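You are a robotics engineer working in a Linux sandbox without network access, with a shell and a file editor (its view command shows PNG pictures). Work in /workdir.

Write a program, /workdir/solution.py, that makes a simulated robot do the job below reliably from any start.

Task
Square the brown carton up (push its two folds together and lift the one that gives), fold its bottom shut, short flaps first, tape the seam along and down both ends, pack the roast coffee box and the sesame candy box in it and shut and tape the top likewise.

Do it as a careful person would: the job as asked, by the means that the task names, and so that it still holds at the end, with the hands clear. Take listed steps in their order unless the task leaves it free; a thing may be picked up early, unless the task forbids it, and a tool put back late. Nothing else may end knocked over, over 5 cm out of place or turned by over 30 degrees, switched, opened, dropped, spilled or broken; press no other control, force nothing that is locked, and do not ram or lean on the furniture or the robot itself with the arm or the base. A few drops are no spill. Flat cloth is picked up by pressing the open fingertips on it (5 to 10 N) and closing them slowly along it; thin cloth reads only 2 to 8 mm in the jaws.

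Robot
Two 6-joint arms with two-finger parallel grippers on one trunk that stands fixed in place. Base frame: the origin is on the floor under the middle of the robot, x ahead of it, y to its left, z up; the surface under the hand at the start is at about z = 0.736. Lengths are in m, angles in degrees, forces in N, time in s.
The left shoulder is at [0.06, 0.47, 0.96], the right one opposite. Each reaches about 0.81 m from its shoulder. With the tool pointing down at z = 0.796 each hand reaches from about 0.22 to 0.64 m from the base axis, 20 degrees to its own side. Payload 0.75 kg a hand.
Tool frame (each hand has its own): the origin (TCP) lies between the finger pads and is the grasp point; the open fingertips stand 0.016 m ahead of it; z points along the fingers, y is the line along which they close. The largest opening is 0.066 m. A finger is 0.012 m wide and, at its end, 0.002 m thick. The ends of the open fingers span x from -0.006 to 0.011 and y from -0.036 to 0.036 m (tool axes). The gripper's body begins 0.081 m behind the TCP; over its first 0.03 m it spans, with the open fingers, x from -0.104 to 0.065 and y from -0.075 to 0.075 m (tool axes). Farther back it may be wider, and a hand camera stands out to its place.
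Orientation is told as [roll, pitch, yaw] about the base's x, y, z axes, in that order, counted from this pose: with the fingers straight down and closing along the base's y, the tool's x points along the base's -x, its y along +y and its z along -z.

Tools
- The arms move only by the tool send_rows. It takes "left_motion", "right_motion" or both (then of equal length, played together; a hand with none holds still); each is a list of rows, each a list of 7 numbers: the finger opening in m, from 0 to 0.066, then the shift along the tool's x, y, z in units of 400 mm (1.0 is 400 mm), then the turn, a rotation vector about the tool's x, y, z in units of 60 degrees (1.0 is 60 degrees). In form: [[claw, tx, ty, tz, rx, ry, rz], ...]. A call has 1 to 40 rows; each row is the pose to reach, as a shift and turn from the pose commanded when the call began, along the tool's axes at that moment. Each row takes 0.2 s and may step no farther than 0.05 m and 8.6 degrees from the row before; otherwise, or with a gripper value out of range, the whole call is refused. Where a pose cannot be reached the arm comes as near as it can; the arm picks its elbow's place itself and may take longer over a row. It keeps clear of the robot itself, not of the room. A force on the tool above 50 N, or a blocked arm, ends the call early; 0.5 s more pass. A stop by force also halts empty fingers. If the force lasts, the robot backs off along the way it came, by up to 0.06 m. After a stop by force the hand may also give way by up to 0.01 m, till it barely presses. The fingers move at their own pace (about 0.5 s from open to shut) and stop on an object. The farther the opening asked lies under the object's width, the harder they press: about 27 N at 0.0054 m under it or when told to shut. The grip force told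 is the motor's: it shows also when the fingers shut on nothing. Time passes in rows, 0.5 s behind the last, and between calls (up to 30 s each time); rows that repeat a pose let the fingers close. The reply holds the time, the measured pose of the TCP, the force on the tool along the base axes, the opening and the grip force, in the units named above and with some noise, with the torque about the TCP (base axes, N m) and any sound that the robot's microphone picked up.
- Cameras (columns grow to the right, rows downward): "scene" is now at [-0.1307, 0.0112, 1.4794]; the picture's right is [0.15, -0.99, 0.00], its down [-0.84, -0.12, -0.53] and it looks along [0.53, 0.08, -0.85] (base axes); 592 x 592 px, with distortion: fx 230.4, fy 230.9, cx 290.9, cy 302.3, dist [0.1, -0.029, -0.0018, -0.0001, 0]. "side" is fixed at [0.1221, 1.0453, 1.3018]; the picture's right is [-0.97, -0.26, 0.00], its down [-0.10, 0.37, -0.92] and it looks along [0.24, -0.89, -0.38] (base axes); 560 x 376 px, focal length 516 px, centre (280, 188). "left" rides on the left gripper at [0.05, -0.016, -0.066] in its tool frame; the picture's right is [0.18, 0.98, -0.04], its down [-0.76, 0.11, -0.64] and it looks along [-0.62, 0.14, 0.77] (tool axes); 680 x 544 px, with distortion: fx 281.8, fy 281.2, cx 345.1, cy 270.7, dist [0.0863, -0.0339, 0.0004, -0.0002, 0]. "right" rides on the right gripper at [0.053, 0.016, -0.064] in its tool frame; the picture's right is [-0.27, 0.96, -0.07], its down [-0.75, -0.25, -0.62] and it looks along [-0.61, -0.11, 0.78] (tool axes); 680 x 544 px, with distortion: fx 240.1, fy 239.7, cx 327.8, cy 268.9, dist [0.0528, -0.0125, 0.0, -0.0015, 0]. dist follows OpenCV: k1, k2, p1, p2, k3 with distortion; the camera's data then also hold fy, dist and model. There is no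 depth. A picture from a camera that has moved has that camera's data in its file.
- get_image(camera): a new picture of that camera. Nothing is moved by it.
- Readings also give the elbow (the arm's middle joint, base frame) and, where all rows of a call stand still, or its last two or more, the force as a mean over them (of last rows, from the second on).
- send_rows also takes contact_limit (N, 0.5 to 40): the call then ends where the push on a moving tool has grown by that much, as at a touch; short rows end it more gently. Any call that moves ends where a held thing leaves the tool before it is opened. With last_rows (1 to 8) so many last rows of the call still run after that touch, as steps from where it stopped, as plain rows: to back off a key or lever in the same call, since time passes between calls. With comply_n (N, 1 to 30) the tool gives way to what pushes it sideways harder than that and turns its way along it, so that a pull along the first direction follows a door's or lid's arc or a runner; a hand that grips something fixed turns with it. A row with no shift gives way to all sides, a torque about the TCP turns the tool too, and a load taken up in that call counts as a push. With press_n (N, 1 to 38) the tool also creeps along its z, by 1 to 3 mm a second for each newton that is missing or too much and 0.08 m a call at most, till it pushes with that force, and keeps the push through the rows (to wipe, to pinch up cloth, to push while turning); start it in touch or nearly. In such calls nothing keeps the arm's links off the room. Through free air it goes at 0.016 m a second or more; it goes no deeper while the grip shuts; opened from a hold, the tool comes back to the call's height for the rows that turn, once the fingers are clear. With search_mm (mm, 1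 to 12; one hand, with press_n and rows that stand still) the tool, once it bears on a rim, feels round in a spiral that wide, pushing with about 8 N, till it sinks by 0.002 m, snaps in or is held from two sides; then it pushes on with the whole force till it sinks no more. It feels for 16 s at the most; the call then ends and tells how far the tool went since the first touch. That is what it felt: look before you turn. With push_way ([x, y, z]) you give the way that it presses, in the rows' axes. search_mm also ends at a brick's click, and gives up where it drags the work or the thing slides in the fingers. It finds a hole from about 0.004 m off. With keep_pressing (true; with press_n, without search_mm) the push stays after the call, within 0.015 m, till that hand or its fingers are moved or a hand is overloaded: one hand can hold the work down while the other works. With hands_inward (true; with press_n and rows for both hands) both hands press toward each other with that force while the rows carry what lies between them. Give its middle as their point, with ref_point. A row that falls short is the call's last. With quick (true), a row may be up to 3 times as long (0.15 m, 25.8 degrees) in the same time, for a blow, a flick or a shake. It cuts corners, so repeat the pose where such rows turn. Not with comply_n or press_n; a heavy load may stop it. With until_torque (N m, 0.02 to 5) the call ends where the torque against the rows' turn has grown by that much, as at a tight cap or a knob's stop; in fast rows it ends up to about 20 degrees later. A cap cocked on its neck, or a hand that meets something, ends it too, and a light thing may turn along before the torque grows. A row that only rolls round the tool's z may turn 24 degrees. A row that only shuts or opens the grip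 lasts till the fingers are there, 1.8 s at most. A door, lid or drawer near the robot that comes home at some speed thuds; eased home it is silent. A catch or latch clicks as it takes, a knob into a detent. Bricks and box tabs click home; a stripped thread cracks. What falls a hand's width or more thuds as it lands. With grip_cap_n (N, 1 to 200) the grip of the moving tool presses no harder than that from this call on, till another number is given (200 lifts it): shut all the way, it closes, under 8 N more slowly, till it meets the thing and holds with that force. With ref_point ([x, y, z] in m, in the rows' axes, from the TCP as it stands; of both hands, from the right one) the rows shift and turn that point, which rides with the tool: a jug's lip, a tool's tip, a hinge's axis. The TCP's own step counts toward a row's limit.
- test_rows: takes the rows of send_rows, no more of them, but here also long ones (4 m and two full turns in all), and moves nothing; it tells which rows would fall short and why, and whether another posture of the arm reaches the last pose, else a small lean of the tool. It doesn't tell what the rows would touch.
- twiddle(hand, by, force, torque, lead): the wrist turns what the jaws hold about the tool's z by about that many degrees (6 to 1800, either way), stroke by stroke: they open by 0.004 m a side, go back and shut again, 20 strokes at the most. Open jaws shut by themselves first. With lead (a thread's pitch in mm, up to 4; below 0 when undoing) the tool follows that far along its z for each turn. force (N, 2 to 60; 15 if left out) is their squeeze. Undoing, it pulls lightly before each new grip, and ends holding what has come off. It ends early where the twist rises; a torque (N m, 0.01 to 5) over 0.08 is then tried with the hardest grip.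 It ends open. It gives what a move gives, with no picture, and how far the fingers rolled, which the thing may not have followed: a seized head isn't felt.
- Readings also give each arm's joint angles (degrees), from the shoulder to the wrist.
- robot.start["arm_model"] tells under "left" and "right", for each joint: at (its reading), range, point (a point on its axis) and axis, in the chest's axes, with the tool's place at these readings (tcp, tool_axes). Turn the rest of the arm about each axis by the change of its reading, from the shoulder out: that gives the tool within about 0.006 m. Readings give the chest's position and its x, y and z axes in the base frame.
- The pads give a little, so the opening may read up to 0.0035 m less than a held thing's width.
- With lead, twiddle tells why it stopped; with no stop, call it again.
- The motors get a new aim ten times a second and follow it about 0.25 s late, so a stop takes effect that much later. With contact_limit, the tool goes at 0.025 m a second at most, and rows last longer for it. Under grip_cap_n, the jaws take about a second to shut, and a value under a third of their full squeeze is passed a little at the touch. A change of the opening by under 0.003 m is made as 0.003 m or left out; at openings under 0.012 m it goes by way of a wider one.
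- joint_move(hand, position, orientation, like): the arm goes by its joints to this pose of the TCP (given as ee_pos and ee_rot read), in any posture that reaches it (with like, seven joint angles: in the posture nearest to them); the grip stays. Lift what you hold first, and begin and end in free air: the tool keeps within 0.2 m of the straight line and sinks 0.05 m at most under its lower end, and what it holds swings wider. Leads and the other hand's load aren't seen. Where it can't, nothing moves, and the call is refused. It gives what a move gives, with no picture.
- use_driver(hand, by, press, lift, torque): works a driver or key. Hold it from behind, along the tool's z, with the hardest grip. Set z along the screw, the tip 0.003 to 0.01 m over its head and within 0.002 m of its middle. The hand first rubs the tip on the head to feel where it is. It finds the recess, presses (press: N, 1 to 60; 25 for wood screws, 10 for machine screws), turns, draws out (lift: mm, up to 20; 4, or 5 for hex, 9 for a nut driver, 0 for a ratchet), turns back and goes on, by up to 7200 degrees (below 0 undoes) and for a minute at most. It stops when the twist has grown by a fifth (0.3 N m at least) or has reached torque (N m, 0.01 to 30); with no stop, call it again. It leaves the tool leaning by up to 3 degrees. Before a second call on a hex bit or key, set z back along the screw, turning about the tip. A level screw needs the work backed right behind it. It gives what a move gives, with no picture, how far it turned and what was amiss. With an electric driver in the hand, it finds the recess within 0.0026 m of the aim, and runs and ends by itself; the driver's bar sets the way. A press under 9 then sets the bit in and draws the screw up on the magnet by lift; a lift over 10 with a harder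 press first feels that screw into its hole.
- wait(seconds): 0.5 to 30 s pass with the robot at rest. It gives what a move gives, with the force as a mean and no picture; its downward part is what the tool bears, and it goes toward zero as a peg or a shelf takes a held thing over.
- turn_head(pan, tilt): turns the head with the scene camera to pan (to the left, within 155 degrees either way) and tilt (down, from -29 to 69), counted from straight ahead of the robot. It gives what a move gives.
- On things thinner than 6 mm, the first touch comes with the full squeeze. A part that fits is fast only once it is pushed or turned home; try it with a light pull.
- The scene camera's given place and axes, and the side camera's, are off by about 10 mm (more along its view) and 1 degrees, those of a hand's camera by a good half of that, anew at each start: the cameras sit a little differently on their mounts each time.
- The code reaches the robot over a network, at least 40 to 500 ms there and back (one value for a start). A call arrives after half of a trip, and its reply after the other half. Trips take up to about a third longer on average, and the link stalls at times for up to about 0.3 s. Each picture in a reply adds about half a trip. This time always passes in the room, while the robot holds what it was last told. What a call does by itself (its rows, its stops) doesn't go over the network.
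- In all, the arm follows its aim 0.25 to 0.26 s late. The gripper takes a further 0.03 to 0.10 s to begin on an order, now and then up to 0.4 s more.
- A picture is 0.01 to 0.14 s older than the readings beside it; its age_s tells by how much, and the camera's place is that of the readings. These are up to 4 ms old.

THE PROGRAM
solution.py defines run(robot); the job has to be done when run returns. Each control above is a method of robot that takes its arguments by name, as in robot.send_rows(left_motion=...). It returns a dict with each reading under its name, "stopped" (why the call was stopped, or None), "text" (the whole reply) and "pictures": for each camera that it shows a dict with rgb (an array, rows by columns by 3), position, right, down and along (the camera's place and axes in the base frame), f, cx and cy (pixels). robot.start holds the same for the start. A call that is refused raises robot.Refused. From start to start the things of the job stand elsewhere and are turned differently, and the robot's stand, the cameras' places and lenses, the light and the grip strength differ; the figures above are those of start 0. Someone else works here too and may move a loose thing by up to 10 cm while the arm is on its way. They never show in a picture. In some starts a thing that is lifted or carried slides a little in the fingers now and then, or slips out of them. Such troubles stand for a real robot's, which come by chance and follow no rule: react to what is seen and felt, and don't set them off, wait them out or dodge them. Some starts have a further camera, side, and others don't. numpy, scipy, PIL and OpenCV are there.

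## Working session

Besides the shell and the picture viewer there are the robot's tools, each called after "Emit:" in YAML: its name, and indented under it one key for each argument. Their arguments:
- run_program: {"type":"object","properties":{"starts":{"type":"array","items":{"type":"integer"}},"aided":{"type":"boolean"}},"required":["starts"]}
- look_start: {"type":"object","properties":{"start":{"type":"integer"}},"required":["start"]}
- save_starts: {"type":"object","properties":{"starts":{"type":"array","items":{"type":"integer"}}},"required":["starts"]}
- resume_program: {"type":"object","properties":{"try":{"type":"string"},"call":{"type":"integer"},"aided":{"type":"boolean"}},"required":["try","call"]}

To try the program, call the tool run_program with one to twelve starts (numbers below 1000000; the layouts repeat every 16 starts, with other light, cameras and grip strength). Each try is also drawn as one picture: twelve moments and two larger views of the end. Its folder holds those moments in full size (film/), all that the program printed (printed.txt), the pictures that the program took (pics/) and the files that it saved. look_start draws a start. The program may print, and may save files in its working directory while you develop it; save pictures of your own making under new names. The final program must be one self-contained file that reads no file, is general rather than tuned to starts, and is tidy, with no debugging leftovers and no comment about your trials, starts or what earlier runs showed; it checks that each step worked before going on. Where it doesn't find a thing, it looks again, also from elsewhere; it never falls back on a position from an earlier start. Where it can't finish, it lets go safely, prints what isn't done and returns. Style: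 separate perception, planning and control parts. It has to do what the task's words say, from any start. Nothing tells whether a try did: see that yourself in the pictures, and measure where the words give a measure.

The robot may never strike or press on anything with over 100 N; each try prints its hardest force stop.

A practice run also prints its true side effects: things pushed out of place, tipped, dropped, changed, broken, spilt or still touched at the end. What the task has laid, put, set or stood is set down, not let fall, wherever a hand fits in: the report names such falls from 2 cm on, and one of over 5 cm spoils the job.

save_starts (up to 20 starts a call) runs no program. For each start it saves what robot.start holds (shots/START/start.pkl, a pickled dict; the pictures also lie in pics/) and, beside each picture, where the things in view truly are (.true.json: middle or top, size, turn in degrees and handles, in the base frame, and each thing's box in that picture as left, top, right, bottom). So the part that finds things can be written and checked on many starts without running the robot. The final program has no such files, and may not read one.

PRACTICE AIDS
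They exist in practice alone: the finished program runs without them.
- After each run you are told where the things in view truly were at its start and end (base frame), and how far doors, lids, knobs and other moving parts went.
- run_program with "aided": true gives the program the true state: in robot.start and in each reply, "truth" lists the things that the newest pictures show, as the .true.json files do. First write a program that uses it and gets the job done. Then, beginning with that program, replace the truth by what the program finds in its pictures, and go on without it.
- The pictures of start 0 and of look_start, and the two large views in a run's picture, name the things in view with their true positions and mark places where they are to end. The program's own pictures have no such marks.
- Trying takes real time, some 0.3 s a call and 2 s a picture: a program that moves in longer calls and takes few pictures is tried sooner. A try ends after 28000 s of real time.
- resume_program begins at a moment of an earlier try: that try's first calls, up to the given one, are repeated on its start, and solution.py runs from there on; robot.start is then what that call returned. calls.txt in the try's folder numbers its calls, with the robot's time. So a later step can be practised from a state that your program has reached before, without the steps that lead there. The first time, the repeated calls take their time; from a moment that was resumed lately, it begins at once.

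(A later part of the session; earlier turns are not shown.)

Emit:
run_program:
  starts: [232,235,236,237,238,239,240,241,242,243,244,245]

```text
start 232: the program ran to its end; ended at 1185 s after 711 calls; force stops 0; side effects: none; picture: runs/119_start232/film.png
truly, at the start (base frame, m): brown carton middle [0.355, -0.161, 0.733], turned -106.0 degrees; roast coffee box middle [0.484, 0.013, 0.759], turned -1.0 degrees; brown carton inside top [0.312, -0.149, 0.809], turned -106.0 degrees; sesame candy box middle [0.359, 0.098, 0.75], turned 5.0 degrees; brown carton back top flap middle [0.399, -0.329, 0.742], turned to 0.0 degrees (shut 90.0, open 0.0); brown carton back wall middle [0.313, -0.305, 0.742], turned to 178.0 degrees (shut 90.0, open 0.0); brown carton right top flap middle [0.385, -0.362, 0.735], turned to -0.0 degrees (shut 90.0, open 0.0); brown carton right wall middle [0.304, -0.339, 0.735], turned to 2.0 degrees (shut 90.0, open 0.0); brown carton left bottom flap middle [0.283, -0.104, 0.739], turned to 0.0 degrees (shut 90.0, open 0.0); brown carton back bottom flap middle [0.228, -0.281, 0.742], turned to 0.0 degrees (shut 90.0, open 0.0); brown carton front top flap middle [0.44, -0.185, 0.733], turned to 0.0 degrees (shut 90.0, open 0.0); brown carton right bottom flap middle [0.222, -0.315, 0.735], turned to -0.0 degrees (shut 90.0, open 0.0); brown carton left top flap middle [0.446, -0.15, 0.739], turned to 0.0 degrees (shut 90.0, open 0.0); brown carton left wall middle [0.364, -0.127, 0.739], turned to 2.0 degrees (shut 90.0, open 0.0); brown carton front bottom flap middle [0.269, -0.136, 0.733], turned to 0.0 degrees (shut 90.0, open 0.0); red tape gun middle [0.355, -0.547, 0.76], turned 5.0 degrees
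truly, at the end (base frame, m): brown carton middle [0.36, -0.151, 0.783], turned 153.0 degrees; roast coffee box middle [0.345, -0.05, 0.766], turned -113.0 degrees; brown carton inside top [0.395, -0.082, 0.739], turned 153.0 degrees; sesame candy box middle [0.419, -0.086, 0.756], turned -115.0 degrees; red tape gun middle [0.348, -0.546, 0.76], turned 7.0 degrees
truly, parts that move: brown carton back top flap turns from 90 (shut) to 0 (open) degrees: 0 at the start, -25.6 to 90.6 on the way, 90.3 at the end; brown carton back wall turns from 90 (shut) to 0 (open) degrees: 178 at the start, 45 to 178 on the way, 92.5 at the end; brown carton right top flap turns from 90 (shut) to 0 (open) degrees: -0 at the start, -0 to 107.2 on the way, 90 at the end; brown carton right wall turns from 90 (shut) to 0 (open) degrees: 2 at the start, 2 to 135 on the way, 87.5 at the end; brown carton left bottom flap turns from 90 (shut) to 0 (open) degrees: 0 at the start, -5 to 102.4 on the way, 89.7 at the end; brown carton back bottom flap turns from 90 (shut) to 0 (open) degrees: 0 at the start, -24.1 to 90.6 on the way, 90 at the end; brown carton front top flap turns from 90 (shut) to 0 (open) degrees: 0 at the start, -83 to 90.3 on the way, 90.3 at the end; brown carton right bottom flap turns from 90 (shut) to 0 (open) degrees: -0 at the start, -1 to 106.2 on the way, 89.7 at the end
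The carton is packed, shut and taped.

start 235: the program ran to its end; ended at 1277 s after 682 calls; force stops 0; side effects: none; picture: runs/119_start235/film.png
truly, at the start (base frame, m): brown carton middle [0.49, -0.175, 0.734], turned -79.0 degrees; roast coffee box middle [0.435, 0.082, 0.763], turned 145.0 degrees; brown carton inside top [0.446, -0.183, 0.81], turned -79.0 degrees; sesame candy box middle [0.325, 0.111, 0.752], turned 56.0 degrees; brown carton back bottom flap middle [0.43, -0.338, 0.743], turned to 0.0 degrees (shut 90.0, open 0.0); brown carton right bottom flap middle [0.44, -0.372, 0.736], turned to -0.0 degrees (shut 90.0, open 0.0); brown carton front bottom flap middle [0.403, -0.191, 0.734], turned to 0.0 degrees (shut 90.0, open 0.0); brown carton back wall middle [0.517, -0.322, 0.743], turned to 178.0 degrees (shut 90.0, open 0.0); brown carton left bottom flap middle [0.4, -0.156, 0.74], turned to 0.0 degrees (shut 90.0, open 0.0); brown carton right wall middle [0.524, -0.357, 0.736], turned to 2.0 degrees (shut 90.0, open 0.0); brown carton left wall middle [0.483, -0.14, 0.74], turned to 2.0 degrees (shut 90.0, open 0.0); brown carton back top flap middle [0.605, -0.306, 0.743], turned to 0.0 degrees (shut 90.0, open 0.0); brown carton right top flap middle [0.607, -0.341, 0.736], turned to -0.0 degrees (shut 90.0, open 0.0); brown carton front top flap middle [0.577, -0.158, 0.734], turned to 0.0 degrees (shut 90.0, open 0.0); brown carton left top flap middle [0.567, -0.124, 0.74], turned to 0.0 degrees (shut 90.0, open 0.0); red tape gun middle [0.512, -0.513, 0.761], turned -25.0 degrees
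truly, at the end (base frame, m): brown carton middle [0.353, -0.126, 0.784], turned 156.0 degrees; roast coffee box middle [0.326, -0.03, 0.77], turned 69.0 degrees; brown carton inside top [0.385, -0.056, 0.74], turned 156.0 degrees; sesame candy box middle [0.399, -0.06, 0.758], turned 67.0 degrees; red tape gun middle [0.515, -0.516, 0.761], turned -24.0 degrees
truly, parts that move: brown carton back bottom flap turns from 90 (shut) to 0 (open) degrees: 0 at the start, -25.9 to 90.7 on the way, 90 at the end; brown carton right bottom flap turns from 90 (shut) to 0 (open) degrees: -0 at the start, -0.8 to 106.3 on the way, 89.7 at the end; brown carton front bottom flap turns from 90 (shut) to 0 (open) degrees: 0 at the start, -81.7 to 90.3 on the way, 90 at the end; brown carton back wall turns from 90 (shut) to 0 (open) degrees: 178 at the start, 45 to 178 on the way, 91.7 at the end; brown carton left bottom flap turns from 90 (shut) to 0 (open) degrees: 0 at the start, -5 to 101.7 on the way, 89.7 at the end; brown carton right wall turns from 90 (shut) to 0 (open) degrees: 2 at the start, 2 to 135 on the way, 88.3 at the end; brown carton left wall turns from 90 (shut) to 0 (open) degrees: 2 at the start, 2 to 135 on the way, 88.3 at the end; brown carton back top flap turns from 90 (shut) to 0 (open) degrees: 0 at the start, -26.1 to 90.6 on the way, 90.3 at the end
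The carton is packed, shut and taped.

start 236: the program ran to its end; ended at 1313 s after 797 calls; force stops 0; side effects: none; picture: runs/119_start236/film.png
truly, at the start (base frame, m): roast coffee box middle [0.406, 0.014, 0.776], turned 104.0 degrees; brown carton inside top [0.577, -0.158, 0.824], turned 177.0 degrees; sesame candy box middle [0.517, 0.035, 0.766], turned 172.0 degrees; brown carton right wall middle [0.39, -0.194, 0.75], turned to 2.0 degrees (shut 90.0, open 0.0); brown carton right top flap middle [0.386, -0.279, 0.75], turned to -0.0 degrees (shut 90.0, open 0.0); brown carton back wall middle [0.425, -0.196, 0.756], turned to 178.0 degrees (shut 90.0, open 0.0); brown carton back top flap middle [0.421, -0.284, 0.756], turned to 0.0 degrees (shut 90.0, open 0.0); brown carton right bottom flap middle [0.394, -0.109, 0.75], turned to -0.0 degrees (shut 90.0, open 0.0); brown carton back bottom flap middle [0.429, -0.107, 0.756], turned to 0.0 degrees (shut 90.0, open 0.0); brown carton front top flap middle [0.571, -0.291, 0.747], turned to 0.0 degrees (shut 90.0, open 0.0); brown carton front bottom flap middle [0.579, -0.114, 0.747], turned to 0.0 degrees (shut 90.0, open 0.0); brown carton left wall middle [0.61, -0.204, 0.754], turned to 2.0 degrees (shut 90.0, open 0.0); brown carton left top flap middle [0.606, -0.289, 0.754], turned to 0.0 degrees (shut 90.0, open 0.0); brown carton left bottom flap middle [0.614, -0.119, 0.754], turned to 0.0 degrees (shut 90.0, open 0.0)
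truly, at the end (base frame, m): brown carton middle [0.352, -0.139, 0.798], turned 153.0 degrees; roast coffee box middle [0.33, -0.037, 0.783], turned 66.0 degrees; brown carton inside top [0.387, -0.071, 0.753], turned 153.0 degrees; sesame candy box middle [0.399, -0.076, 0.771], turned 63.0 degrees; red tape gun middle [0.462, -0.627, 0.774], turned -29.0 degrees; yellow lantern pane middle [0.485, 0.833, 0.806], turned -89.0 degrees
truly, parts that move: brown carton right wall turns from 90 (shut) to 0 (open) degrees: 2 at the start, 2 to 135 on the way, 87.6 at the end; brown carton right top flap turns from 90 (shut) to 0 (open) degrees: -0 at the start, -0 to 104 on the way, 90 at the end; brown carton back wall turns from 90 (shut) to 0 (open) degrees: 178 at the start, 45 to 178 on the way, 92.4 at the end; brown carton back top flap turns from 90 (shut) to 0 (open) degrees: 0 at the start, -27 to 90.5 on the way, 90.3 at the end; brown carton right bottom flap turns from 90 (shut) to 0 (open) degrees: -0 at the start, -1.5 to 105.8 on the way, 89.7 at the end; brown carton back bottom flap turns from 90 (shut) to 0 (open) degrees: 0 at the start, -24.9 to 90.6 on the way, 90 at the end; brown carton front top flap turns from 90 (shut) to 0 (open) degrees: 0 at the start, -83.6 to 90.3 on the way, 90.3 at the end; brown carton front bottom flap turns from 90 (shut) to 0 (open) degrees: 0 at the start, -84.3 to 90.3 on the way, 90 at the end
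Trying again, because stopped in row 13 (right hand): the held thing left the tool; the commanded pose is now the measured one
The carton is packed, shut and taped.

start 237: the program ran to its end; ended at 1217 s after 727 calls; force stops 1, the hardest at 50 N; side effects: none; picture: runs/119_start237/film.png
truly, at the start (base frame, m): brown carton middle [0.439, 0.001, 0.751], turned -82.0 degrees; roast coffee box middle [0.279, 0.153, 0.779], turned -69.0 degrees; brown carton inside top [0.394, -0.005, 0.828], turned -82.0 degrees; sesame candy box middle [0.445, 0.181, 0.769], turned 12.0 degrees; brown carton back bottom flap middle [0.371, -0.16, 0.76], turned to 0.0 degrees (shut 90.0, open 0.0); brown carton front bottom flap middle [0.351, -0.011, 0.751], turned to 0.0 degrees (shut 90.0, open 0.0); brown carton left bottom flap middle [0.35, 0.024, 0.758], turned to 0.0 degrees (shut 90.0, open 0.0); brown carton back wall middle [0.459, -0.148, 0.76], turned to 178.0 degrees (shut 90.0, open 0.0); brown carton left wall middle [0.434, 0.036, 0.758], turned to 2.0 degrees (shut 90.0, open 0.0); brown carton left top flap middle [0.518, 0.047, 0.758], turned to 0.0 degrees (shut 90.0, open 0.0); brown carton front top flap middle [0.527, 0.013, 0.751], turned to 0.0 degrees (shut 90.0, open 0.0); brown carton back top flap middle [0.547, -0.135, 0.76], turned to 0.0 degrees (shut 90.0, open 0.0)
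truly, at the end (base frame, m): brown carton middle [0.36, -0.142, 0.802], turned 152.0 degrees; roast coffee box middle [0.341, -0.045, 0.786], turned -116.0 degrees; brown carton inside top [0.395, -0.074, 0.757], turned 152.0 degrees; sesame candy box middle [0.415, -0.084, 0.775], turned -116.0 degrees; red tape gun middle [0.454, -0.446, 0.779], turned 40.0 degrees
truly, parts that move: brown carton back bottom flap turns from 90 (shut) to 0 (open) degrees: 0 at the start, -24.8 to 90.6 on the way, 90 at the end; brown carton front bottom flap turns from 90 (shut) to 0 (open) degrees: 0 at the start, -82.6 to 90.3 on the way, 90 at the end; brown carton left bottom flap turns from 90 (shut) to 0 (open) degrees: 0 at the start, -5 to 103.5 on the way, 89.7 at the end; brown carton back wall turns from 90 (shut) to 0 (open) degrees: 178 at the start, 45 to 178 on the way, 92.4 at the end; brown carton left wall turns from 90 (shut) to 0 (open) degrees: 2 at the start, 2 to 135 on the way, 87.6 at the end; brown carton left top flap turns from 90 (shut) to 0 (open) degrees: 0 at the start, -0.1 to 101.4 on the way, 90 at the end; brown carton front top flap turns from 90 (shut) to 0 (open) degrees: 0 at the start, -82.3 to 90.3 on the way, 90.3 at the end; brown carton back top flap turns from 90 (shut) to 0 (open) degrees: 0 at the start, -25.3 to 90.5 on the way, 90.3 at the end
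Trying again, because the fingers came down on something
Trying again, because the carton sank back
Trying again, because the carton sank back
Trying again, because stopped in row 1 (right hand): the force on the tool passed its limit at 50 N (the readings are from after the stop); the commanded pose is now the measured one
The carton is packed, shut and taped.

start 238: the program ran to its end; ended at 1289 s after 776 calls; force stops 0; side effects: none; picture: runs/119_start238/film.png
truly, at the start (base frame, m): brown carton middle [0.327, -0.133, 0.738], turned -95.0 degrees; roast coffee box middle [0.301, 0.06, 0.766], turned -4.0 degrees; brown carton inside top [0.282, -0.13, 0.814], turned -95.0 degrees; sesame candy box middle [0.468, -0.005, 0.756], turned -4.0 degrees; brown carton back top flap middle [0.402, -0.29, 0.747], turned to 0.0 degrees (shut 90.0, open 0.0); brown carton back wall middle [0.314, -0.283, 0.747], turned to 178.0 degrees (shut 90.0, open 0.0); red tape gun middle [0.433, -0.59, 0.765], turned -2.0 degrees; brown carton left wall middle [0.33, -0.098, 0.744], turned to 2.0 degrees (shut 90.0, open 0.0); brown carton left top flap middle [0.415, -0.106, 0.744], turned to 0.0 degrees (shut 90.0, open 0.0); brown carton left bottom flap middle [0.245, -0.091, 0.744], turned to 0.0 degrees (shut 90.0, open 0.0); brown carton back bottom flap middle [0.225, -0.275, 0.747], turned to 0.0 degrees (shut 90.0, open 0.0); brown carton front top flap middle [0.415, -0.141, 0.738], turned to 0.0 degrees (shut 90.0, open 0.0); brown carton front bottom flap middle [0.238, -0.126, 0.738], turned to 0.0 degrees (shut 90.0, open 0.0); carton leaflet middle [0.776, -0.166, 0.869], turned -89.0 degrees
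truly, at the end (base frame, m): brown carton middle [0.354, -0.137, 0.788], turned 153.0 degrees; roast coffee box middle [0.338, -0.034, 0.773], turned -115.0 degrees; brown carton inside top [0.39, -0.069, 0.744], turned 153.0 degrees; sesame candy box middle [0.415, -0.075, 0.762], turned -115.0 degrees; yellow lantern pane middle [0.443, 0.827, 0.796], turned -90.0 degrees; red lantern pane middle [0.499, 0.827, 0.796], turned -90.0 degrees; red tape gun middle [0.636, -0.468, 0.782], turned 80.0 degrees
truly, parts that move: brown carton back top flap turns from 90 (shut) to 0 (open) degrees: 0 at the start, -25.2 to 90.5 on the way, 52.9 at the end; brown carton back wall turns from 90 (shut) to 0 (open) degrees: 178 at the start, 45 to 178 on the way, 92.4 at the end; brown carton left wall turns from 90 (shut) to 0 (open) degrees: 2 at the start, 2 to 135 on the way, 87.6 at the end; brown carton left top flap turns from 90 (shut) to 0 (open) degrees: 0 at the start, -0.4 to 104.3 on the way, 88.7 at the end; brown carton left bottom flap turns from 90 (shut) to 0 (open) degrees: 0 at the start, -4.9 to 104.3 on the way, 89.7 at the end; brown carton back bottom flap turns from 90 (shut) to 0 (open) degrees: 0 at the start, -23.9 to 90.5 on the way, 90 at the end; brown carton front top flap turns from 90 (shut) to 0 (open) degrees: 0 at the start, -82.3 to 90.3 on the way, 52.8 at the end; brown carton front bottom flap turns from 90 (shut) to 0 (open) degrees: 0 at the start, -82 to 90.3 on the way, 90 at the end
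Trying again, because stopped in row 35 (right hand): the held thing left the tool; the commanded pose is now the measured one
Trying again, because the tape gun is not to be seen
Trying again, because the tape gun is not to be seen
Trying again, because the tape gun is not to be seen
Trying again, because the tape gun is not to be seen
Trying again, because the tape gun is not to be seen
Giving up, because the tape gun is not to be seen. Not done: tape the top; put the tape gun back.

start 239: the program ran to its end; ended at 1179 s after 662 calls; force stops 0; side effects: none; picture: runs/119_start239/film.png
truly, at the start (base frame, m): brown carton middle [0.38, -0.028, 0.747], turned -83.0 degrees; roast coffee box middle [0.384, 0.143, 0.776], turned -139.0 degrees; brown carton inside top [0.335, -0.034, 0.824], turned -83.0 degrees; sesame candy box middle [0.259, 0.225, 0.766], turned 88.0 degrees; brown carton back bottom flap middle [0.309, -0.188, 0.756], turned to 0.0 degrees (shut 90.0, open 0.0); brown carton front bottom flap middle [0.292, -0.039, 0.747], turned to 0.0 degrees (shut 90.0, open 0.0); brown carton left bottom flap middle [0.291, -0.004, 0.753], turned to 0.0 degrees (shut 90.0, open 0.0); brown carton back wall middle [0.398, -0.177, 0.756], turned to 178.0 degrees (shut 90.0, open 0.0); brown carton left wall middle [0.376, 0.007, 0.753], turned to 2.0 degrees (shut 90.0, open 0.0); brown carton left top flap middle [0.46, 0.017, 0.753], turned to 0.0 degrees (shut 90.0, open 0.0); brown carton front top flap middle [0.468, -0.018, 0.747], turned to 0.0 degrees (shut 90.0, open 0.0); brown carton back top flap middle [0.486, -0.167, 0.756], turned to 0.0 degrees (shut 90.0, open 0.0)
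truly, at the end (base frame, m): brown carton middle [0.353, -0.123, 0.798], turned 154.0 degrees; roast coffee box middle [0.324, -0.026, 0.783], turned 68.0 degrees; brown carton inside top [0.387, -0.054, 0.753], turned 154.0 degrees; sesame candy box middle [0.399, -0.056, 0.771], turned 64.0 degrees; red tape gun middle [0.453, -0.243, 0.795], turned 178.0 degrees
truly, parts that move: brown carton back bottom flap turns from 90 (shut) to 0 (open) degrees: 0 at the start, -23.7 to 90.6 on the way, 90 at the end; brown carton front bottom flap turns from 90 (shut) to 0 (open) degrees: 0 at the start, -82 to 90.3 on the way, 90 at the end; brown carton left bottom flap turns from 90 (shut) to 0 (open) degrees: 0 at the start, -5.2 to 101.5 on the way, 89.7 at the end; brown carton back wall turns from 90 (shut) to 0 (open) degrees: 178 at the start, 45 to 178 on the way, 92.4 at the end; brown carton left wall turns from 90 (shut) to 0 (open) degrees: 2 at the start, 2 to 135 on the way, 87.6 at the end; brown carton left top flap turns from 90 (shut) to 0 (open) degrees: 0 at the start, -0.8 to 103.9 on the way, 88.7 at the end; brown carton front top flap turns from 90 (shut) to 0 (open) degrees: 0 at the start, -82.7 to 90.3 on the way, 52.8 at the end; brown carton back top flap turns from 90 (shut) to 0 (open) degrees: 0 at the start, -26.2 to 90.5 on the way, 52.9 at the end
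Trying again, because stopped in row 5 (left hand): the held thing left the tool; the commanded pose is now the measured one
Trying again, because stopped in row 30 (right hand): the held thing left the tool; the commanded pose is now the measured one
Trying again, because the tape gun is not to be seen
Trying again, because the tape gun is not to be seen
Giving up, because the tape gun is not to be seen. Not done: tape the top; put the tape gun back.

start 240: the program ran to its end; ended at 1092 s after 689 calls; force stops 0; side effects: none; picture: runs/119_start240/film.png
truly, at the start (base frame, m): brown carton middle [0.424, -0.119, 0.738], turned -113.0 degrees; roast coffee box middle [0.576, 0.08, 0.768], turned -14.0 degrees; brown carton inside top [0.383, -0.102, 0.815], turned -113.0 degrees; sesame candy box middle [0.372, 0.085, 0.758], turned -22.0 degrees; brown carton back wall middle [0.366, -0.258, 0.747], turned to 178.0 degrees (shut 90.0, open 0.0); brown carton back top flap middle [0.448, -0.292, 0.747], turned to 0.0 degrees (shut 90.0, open 0.0); brown carton back bottom flap middle [0.284, -0.224, 0.747], turned to 0.0 degrees (shut 90.0, open 0.0); brown carton right bottom flap middle [0.274, -0.258, 0.741], turned to -0.0 degrees (shut 90.0, open 0.0); brown carton left bottom flap middle [0.359, -0.054, 0.744], turned to 0.0 degrees (shut 90.0, open 0.0); brown carton front top flap middle [0.506, -0.153, 0.738], turned to 0.0 degrees (shut 90.0, open 0.0); brown carton left wall middle [0.437, -0.087, 0.744], turned to 2.0 degrees (shut 90.0, open 0.0); brown carton left top flap middle [0.516, -0.119, 0.744], turned to 0.0 degrees (shut 90.0, open 0.0); brown carton front bottom flap middle [0.342, -0.085, 0.738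], turned to 0.0 degrees (shut 90.0, open 0.0); red tape gun middle [0.417, -0.532, 0.765], turned -29.0 degrees; carton leaflet middle [0.728, -0.26, 0.869], turned -95.0 degrees
truly, at the end (base frame, m): brown carton middle [0.356, -0.126, 0.789], turned 155.0 degrees; roast coffee box middle [0.329, -0.03, 0.776], turned -113.0 degrees; brown carton inside top [0.388, -0.057, 0.744], turned 155.0 degrees; sesame candy box middle [0.406, -0.061, 0.763], turned -115.0 degrees; red tape gun middle [0.409, -0.54, 0.765], turned -36.0 degrees
truly, parts that move: brown carton back wall turns from 90 (shut) to 0 (open) degrees: 178 at the start, 45 to 178 on the way, 92.4 at the end; brown carton back top flap turns from 90 (shut) to 0 (open) degrees: 0 at the start, -24.6 to 90.5 on the way, 90.3 at the end; brown carton back bottom flap turns from 90 (shut) to 0 (open) degrees: 0 at the start, -22.1 to 90.5 on the way, 90 at the end; brown carton right bottom flap turns from 90 (shut) to 0 (open) degrees: -0 at the start, -0.5 to 102.7 on the way, 89.7 at the end; brown carton left bottom flap turns from 90 (shut) to 0 (open) degrees: 0 at the start, -4.9 to 101 on the way, 89.7 at the end; brown carton front top flap turns from 90 (shut) to 0 (open) degrees: 0 at the start, -81.9 to 90.3 on the way, 90.3 at the end; brown carton left wall turns from 90 (shut) to 0 (open) degrees: 2 at the start, 2 to 135 on the way, 87.6 at the end; brown carton left top flap turns from 90 (shut) to 0 (open) degrees: 0 at the start, -0.1 to 102 on the way, 90 at the end
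The carton is packed, shut and taped.

start 241: the program ran to its end; ended at 1201 s after 708 calls; force stops 0; side effects: none; picture: runs/119_start241/film.png
truly, at the start (base frame, m): brown carton middle [0.355, -0.009, 0.745], turned -109.0 degrees; roast coffee box middle [0.574, 0.076, 0.774], turned 138.0 degrees; brown carton inside top [0.313, 0.005, 0.821], turned -109.0 degrees; sesame candy box middle [0.395, 0.201, 0.764], turned 95.0 degrees; brown carton back wall middle [0.307, -0.152, 0.754], turned to 178.0 degrees (shut 90.0, open 0.0); brown carton back top flap middle [0.392, -0.18, 0.754], turned to 0.0 degrees (shut 90.0, open 0.0); brown carton back bottom flap middle [0.223, -0.123, 0.754], turned to 0.0 degrees (shut 90.0, open 0.0); brown carton front top flap middle [0.439, -0.038, 0.745], turned to 0.0 degrees (shut 90.0, open 0.0); brown carton left wall middle [0.366, 0.024, 0.751], turned to 2.0 degrees (shut 90.0, open 0.0); brown carton left top flap middle [0.447, -0.003, 0.751], turned to 0.0 degrees (shut 90.0, open 0.0); brown carton front bottom flap middle [0.271, 0.019, 0.745], turned to 0.0 degrees (shut 90.0, open 0.0); brown carton left bottom flap middle [0.286, 0.051, 0.751], turned to 0.0 degrees (shut 90.0, open 0.0); red tape gun middle [0.488, -0.407, 0.772], turned 14.0 degrees
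truly, at the end (base frame, m): brown carton middle [0.358, -0.129, 0.795], turned 154.0 degrees; roast coffee box middle [0.328, -0.031, 0.781], turned 65.0 degrees; sesame candy box middle [0.399, -0.06, 0.769], turned 66.0 degrees; red tape gun middle [0.491, -0.398, 0.772], turned 15.0 degrees
truly, parts that move: brown carton back wall turns from 90 (shut) to 0 (open) degrees: 178 at the start, 45 to 178 on the way, 92.5 at the end; brown carton back top flap turns from 90 (shut) to 0 (open) degrees: 0 at the start, -25.7 to 90.5 on the way, 90.3 at the end; brown carton back bottom flap turns from 90 (shut) to 0 (open) degrees: 0 at the start, -25.1 to 90.6 on the way, 90 at the end; brown carton front top flap turns from 90 (shut) to 0 (open) degrees: 0 at the start, -82.8 to 90.3 on the way, 90.3 at the end; brown carton left wall turns from 90 (shut) to 0 (open) degrees: 2 at the start, 2 to 135 on the way, 87.5 at the end; brown carton left top flap turns from 90 (shut) to 0 (open) degrees: 0 at the start, -0.6 to 101.8 on the way, 90 at the end; brown carton front bottom flap turns from 90 (shut) to 0 (open) degrees: 0 at the start, -82.2 to 90.3 on the way, 90 at the end; brown carton left bottom flap turns from 90 (shut) to 0 (open) degrees: 0 at the start, -4.9 to 100.7 on the way, 89.7 at the end
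Trying again, because stopped in row 3 (left hand): the held thing left the tool; the commanded pose is now the measured one
Trying again, because stopped in row 4 (right hand): the held thing left the tool; the commanded pose is now the measured one
The carton is packed, shut and taped.

start 242: the program ran to its end; ended at 1207 s after 732 calls; force stops 0; side effects: none; picture: runs/119_start242/film.png
truly, at the start (base frame, m): roast coffee box middle [0.629, 0.127, 0.765], turned -66.0 degrees; brown carton inside top [0.343, -0.144, 0.811], turned -87.0 degrees; sesame candy box middle [0.382, 0.055, 0.754], turned 151.0 degrees; brown carton back wall middle [0.397, -0.291, 0.743], turned to 178.0 degrees (shut 90.0, open 0.0); brown carton back bottom flap middle [0.308, -0.296, 0.743], turned to 0.0 degrees (shut 90.0, open 0.0); brown carton front bottom flap middle [0.299, -0.147, 0.734], turned to 0.0 degrees (shut 90.0, open 0.0); brown carton left wall middle [0.386, -0.106, 0.741], turned to 2.0 degrees (shut 90.0, open 0.0); brown carton left bottom flap middle [0.301, -0.111, 0.741], turned to 0.0 degrees (shut 90.0, open 0.0); brown carton right wall middle [0.399, -0.326, 0.737], turned to 2.0 degrees (shut 90.0, open 0.0); brown carton right bottom flap middle [0.314, -0.331, 0.737], turned to -0.0 degrees (shut 90.0, open 0.0); yellow lantern pane middle [0.506, 0.893, 0.788], turned -89.0 degrees; brown carton back top flap middle [0.485, -0.286, 0.743], turned to 0.0 degrees (shut 90.0, open 0.0); brown carton front top flap middle [0.477, -0.136, 0.734], turned to 0.0 degrees (shut 90.0, open 0.0); brown carton left top flap middle [0.471, -0.101, 0.741], turned to 0.0 degrees (shut 90.0, open 0.0); brown carton right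 top flap middle [0.483, -0.321, 0.737], turned to -0.0 degrees (shut 90.0, open 0.0); red lantern pane middle [0.559, 0.894, 0.788], turned -89.0 degrees
truly, at the end (base frame, m): brown carton middle [0.348, -0.13, 0.785], turned 154.0 degrees; roast coffee box middle [0.341, -0.04, 0.772], turned -115.0 degrees; brown carton inside top [0.382, -0.061, 0.74], turned 154.0 degrees; sesame candy box middle [0.427, -0.078, 0.761], turned 64.0 degrees; red tape gun middle [0.523, -0.474, 0.761], turned 16.0 degrees
truly, parts that move: brown carton back wall turns from 90 (shut) to 0 (open) degrees: 178 at the start, 45 to 178 on the way, 91.1 at the end; brown carton back bottom flap turns from 90 (shut) to 0 (open) degrees: 0 at the start, -22.3 to 90.7 on the way, 90 at the end; brown carton front bottom flap turns from 90 (shut) to 0 (open) degrees: 0 at the start, -82.5 to 90.3 on the way, 90 at the end; brown carton left wall turns from 90 (shut) to 0 (open) degrees: 2 at the start, 2 to 135 on the way, 88.9 at the end; brown carton left bottom flap turns from 90 (shut) to 0 (open) degrees: 0 at the start, -5.2 to 101.1 on the way, 89.7 at the end; brown carton right wall turns from 90 (shut) to 0 (open) degrees: 2 at the start, 2 to 135 on the way, 88.9 at the end; brown carton right bottom flap turns from 90 (shut) to 0 (open) degrees: -0 at the start, -1.1 to 107.2 on the way, 89.7 at the end; brown carton back top flap turns from 90 (shut) to 0 (open) degrees: 0 at the start, -24.6 to 90.7 on the way, 90.3 at the end
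Trying again, because the tape gun does not sit in the hand
The carton is packed, shut and taped.

start 243: the program ran to its end; ended at 1040 s after 661 calls; force stops 0; side effects: none; picture: runs/119_start243/film.png
truly, at the start (base frame, m): brown carton middle [0.497, 0.006, 0.736], turned -99.0 degrees; roast coffee box middle [0.394, 0.18, 0.766], turned 160.0 degrees; brown carton inside top [0.453, 0.013, 0.813], turned -99.0 degrees; sesame candy box middle [0.571, 0.158, 0.755], turned 174.0 degrees; brown carton back bottom flap middle [0.386, -0.128, 0.745], turned to 0.0 degrees (shut 90.0, open 0.0); brown carton left bottom flap middle [0.419, 0.054, 0.742], turned to 0.0 degrees (shut 90.0, open 0.0); brown carton right bottom flap middle [0.384, -0.163, 0.739], turned to -0.0 degrees (shut 90.0, open 0.0); brown carton front bottom flap middle [0.41, 0.02, 0.736], turned to 0.0 degrees (shut 90.0, open 0.0); brown carton back wall middle [0.473, -0.142, 0.745], turned to 178.0 degrees (shut 90.0, open 0.0); brown carton left wall middle [0.503, 0.041, 0.742], turned to 2.0 degrees (shut 90.0, open 0.0); brown carton back top flap middle [0.561, -0.156, 0.745], turned to 0.0 degrees (shut 90.0, open 0.0); brown carton left top flap middle [0.587, 0.027, 0.742], turned to 0.0 degrees (shut 90.0, open 0.0); brown carton front top flap middle [0.585, -0.008, 0.736], turned to 0.0 degrees (shut 90.0, open 0.0)
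truly, at the end (base frame, m): brown carton middle [0.387, -0.145, 0.787], turned 141.0 degrees; roast coffee box middle [0.378, -0.042, 0.773], turned 54.0 degrees; brown carton inside top [0.436, -0.086, 0.742], turned 141.0 degrees; sesame candy box middle [0.447, -0.085, 0.761], turned 52.0 degrees; red tape gun middle [0.546, -0.411, 0.763], turned -26.0 degrees
truly, parts that move: brown carton back bottom flap turns from 90 (shut) to 0 (open) degrees: 0 at the start, -23.7 to 90.6 on the way, 90 at the end; brown carton left bottom flap turns from 90 (shut) to 0 (open) degrees: 0 at the start, -5.1 to 105.6 on the way, 89.7 at the end; brown carton right bottom flap turns from 90 (shut) to 0 (open) degrees: -0 at the start, -0.6 to 109.7 on the way, 89.7 at the end; brown carton front bottom flap turns from 90 (shut) to 0 (open) degrees: 0 at the start, -83.6 to 90.3 on the way, 90 at the end; brown carton back wall turns from 90 (shut) to 0 (open) degrees: 178 at the start, 45 to 178 on the way, 92.6 at the end; brown carton left wall turns from 90 (shut) to 0 (open) degrees: 2 at the start, 2 to 135 on the way, 87.4 at the end; brown carton back top flap turns from 90 (shut) to 0 (open) degrees: 0 at the start, -26.3 to 90.6 on the way, 90.3 at the end; brown carton left top flap turns from 90 (shut) to 0 (open) degrees: 0 at the start, -1 to 103 on the way, 90 at the end
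Trying again, because the left hand cannot reach [0.51 0.08 0.82]
Trying again, because the fingers missed the sesame candy box
The carton is packed, shut and taped.

start 244: the program ran to its end; ended at 1465 s after 913 calls; force stops 0; side effects: none; picture: runs/119_start244/film.png
truly, at the start (base frame, m): brown carton middle [0.535, -0.14, 0.744], turned -99.0 degrees; roast coffee box middle [0.572, 0.075, 0.771], turned 53.0 degrees; brown carton inside top [0.491, -0.133, 0.821], turned -99.0 degrees; sesame candy box middle [0.411, 0.188, 0.761], turned -169.0 degrees; brown carton back bottom flap middle [0.424, -0.274, 0.754], turned to 0.0 degrees (shut 90.0, open 0.0); brown carton right bottom flap middle [0.422, -0.309, 0.747], turned to -0.0 degrees (shut 90.0, open 0.0); brown carton front bottom flap middle [0.447, -0.126, 0.744], turned to 0.0 degrees (shut 90.0, open 0.0); brown carton back wall middle [0.512, -0.288, 0.754], turned to 178.0 degrees (shut 90.0, open 0.0); brown carton left bottom flap middle [0.457, -0.092, 0.751], turned to 0.0 degrees (shut 90.0, open 0.0); brown carton left wall middle [0.541, -0.105, 0.751], turned to 2.0 degrees (shut 90.0, open 0.0); red tape gun middle [0.46, -0.447, 0.772], turned -39.0 degrees; brown carton back top flap middle [0.599, -0.302, 0.754], turned to 0.0 degrees (shut 90.0, open 0.0); yellow lantern pane middle [0.598, 0.924, 0.805], turned -96.0 degrees; brown carton front top flap middle [0.623, -0.154, 0.744], turned to 0.0 degrees (shut 90.0, open 0.0); brown carton left top flap middle [0.625, -0.119, 0.751], turned to 0.0 degrees (shut 90.0, open 0.0); red lantern pane middle [0.657, 0.918, 0.805], turned -96.0 degrees
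truly, at the end (base frame, m): brown carton middle [0.368, -0.131, 0.795], turned 155.0 degrees; roast coffee box middle [0.343, -0.031, 0.778], turned 67.0 degrees; brown carton inside top [0.4, -0.061, 0.75], turned 155.0 degrees; sesame candy box middle [0.412, -0.061, 0.767], turned 66.0 degrees; red tape gun middle [0.476, -0.461, 0.772], turned -44.0 degrees
truly, parts that move: brown carton back bottom flap turns from 90 (shut) to 0 (open) degrees: 0 at the start, -22.9 to 90.8 on the way, 90 at the end; brown carton right bottom flap turns from 90 (shut) to 0 (open) degrees: -0 at the start, -0.6 to 104 on the way, 89.7 at the end; brown carton front bottom flap turns from 90 (shut) to 0 (open) degrees: 0 at the start, -82.4 to 90.3 on the way, 90 at the end; brown carton back wall turns from 90 (shut) to 0 (open) degrees: 178 at the start, 45 to 178 on the way, 90.7 at the end; brown carton left bottom flap turns from 90 (shut) to 0 (open) degrees: 0 at the start, -5.1 to 103.2 on the way, 89.7 at the end; brown carton left wall turns from 90 (shut) to 0 (open) degrees: 2 at the start, 2 to 135 on the way, 89.3 at the end; brown carton back top flap turns from 90 (shut) to 0 (open) degrees: 0 at the start, -24.6 to 90.6 on the way, 90.3 at the end; brown carton front top flap turns from 90 (shut) to 0 (open) degrees: 0 at the start, -83 to 90.3 on the way, 90.2 at the end
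Trying again, because the far end is not taped
Trying again, because the far end is not taped
The carton is packed, shut and taped.

start 245: the program ran to its end; ended at 1091 s after 706 calls; force stops 0; side effects: none; picture: runs/119_start245/film.png
truly, at the start (base frame, m): brown carton middle [0.44, -0.086, 0.748], turned -125.0 degrees; roast coffee box middle [0.331, 0.27, 0.776], turned -89.0 degrees; brown carton inside top [0.403, -0.06, 0.824], turned -125.0 degrees; sesame candy box middle [0.546, 0.15, 0.766], turned -33.0 degrees; brown carton left bottom flap middle [0.391, -0.008, 0.754], turned to 0.0 degrees (shut 90.0, open 0.0); brown carton back bottom flap middle [0.281, -0.157, 0.757], turned to 0.0 degrees (shut 90.0, open 0.0); brown carton front bottom flap middle [0.367, -0.035, 0.748], turned to 0.0 degrees (shut 90.0, open 0.0); brown carton right bottom flap middle [0.264, -0.188, 0.75], turned to -0.0 degrees (shut 90.0, open 0.0); brown carton left wall middle [0.46, -0.057, 0.754], turned to 2.0 degrees (shut 90.0, open 0.0); brown carton back wall middle [0.354, -0.208, 0.757], turned to 178.0 degrees (shut 90.0, open 0.0); brown carton back top flap middle [0.426, -0.259, 0.757], turned to 0.0 degrees (shut 90.0, open 0.0); brown carton left top flap middle [0.53, -0.106, 0.754], turned to 0.0 degrees (shut 90.0, open 0.0); brown carton front top flap middle [0.513, -0.137, 0.748], turned to 0.0 degrees (shut 90.0, open 0.0)
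truly, at the end (base frame, m): brown carton middle [0.356, -0.134, 0.798], turned 153.0 degrees; roast coffee box middle [0.33, -0.036, 0.783], turned -116.0 degrees; brown carton inside top [0.391, -0.066, 0.754], turned 153.0 degrees; sesame candy box middle [0.404, -0.068, 0.772], turned -116.0 degrees; red tape gun middle [0.418, -0.436, 0.775], turned -6.0 degrees
truly, parts that move: brown carton left bottom flap turns from 90 (shut) to 0 (open) degrees: 0 at the start, -5.1 to 102.7 on the way, 89.7 at the end; brown carton back bottom flap turns from 90 (shut) to 0 (open) degrees: 0 at the start, -24.1 to 90.6 on the way, 90 at the end; brown carton front bottom flap turns from 90 (shut) to 0 (open) degrees: 0 at the start, -83.2 to 90.3 on the way, 90 at the end; brown carton right bottom flap turns from 90 (shut) to 0 (open) degrees: -0 at the start, -0.7 to 102.9 on the way, 89.7 at the end; brown carton left wall turns from 90 (shut) to 0 (open) degrees: 2 at the start, 2 to 135 on the way, 87.5 at the end; brown carton back wall turns from 90 (shut) to 0 (open) degrees: 178 at the start, 45 to 178 on the way, 92.5 at the end; brown carton back top flap turns from 90 (shut) to 0 (open) degrees: 0 at the start, -26 to 90.6 on the way, 90.3 at the end; brown carton left top flap turns from 90 (shut) to 0 (open) degrees: 0 at the start, -0.3 to 102.7 on the way, 90 at the end
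Trying again, because stopped in row 1 (left hand): the held thing left the tool; the commanded pose is now the measured one
Trying again, because stopped in row 28 (right hand): the held thing left the tool; the commanded pose is now the measured one
The carton is packed, shut and taped.
```

```bash
cd /workdir; ls; ls src dev; wc -l src/*; ls runs | tail -30
```

```text
__pycache__
dev
pics
runs
shots
solution.py
src
src_074
src_080
src_082
src_085
src_094
src_102
src_110
src_111
src_114
src_119
start0
view
dev:
__pycache__
_a.py
a_geometry.py
allstarts.py
ba.py
boxcand.py
build.sh
cal1.pkl
cal13.pkl
calstudy.py
cam.py
coll.py
ctl.py
dry.py
dry2.py
dryall.sh
drymany.sh
ed.py
edgestat.py
ends.py
fin.py
fine.py
fitmodel.py
fitmodel2.py
fitsag.py
gaps.py
gunswing.py
handview.py
harness.py
held.py
inside.py
kin.py
lc.sh
lg.sh
lib.py
mk.sh
mkcal.py
mkd.sh
mont.py
reachmap.py
rebox.py
rebox2.py
rec.py
recarton.py
regun.py
regun2.py
regun3.py
roller.py
sc.py
seal.py
steps.py
stiff.py
strips.py
t_cal.py
t_cal2.py
t_grasp.py
t_gun.py
t_lay.py
t_occ.py
t_spot.py
t_stand.py
wl.py
wrap.py
x_recal.py

src:
a_geometry.py
b_shapes.py
c_vision.py
d_calibration.py
e_planning.py
f_poses.py
g_control.py
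h_job.py
   232 src/a_geometry.py
   159 src/b_shapes.py
   447 src/c_vision.py
    55 src/d_calibration.py
   201 src/e_planning.py
   308 src/f_poses.py
   288 src/g_control.py
   971 src/h_job.py
  2661 total
114_start214
114_start224
114_start225
114_start226
114_start227
114_start228
114_start229
114_start230
114_start231
114_start232
114_start233
114_start234
115_start231
115_start232
115_start233
116_start232
117_start232
118_start231
119_start232
119_start235
119_start236
119_start237
119_start238
119_start239
119_start240
119_start241
119_start242
119_start243
119_start244
119_start245
```

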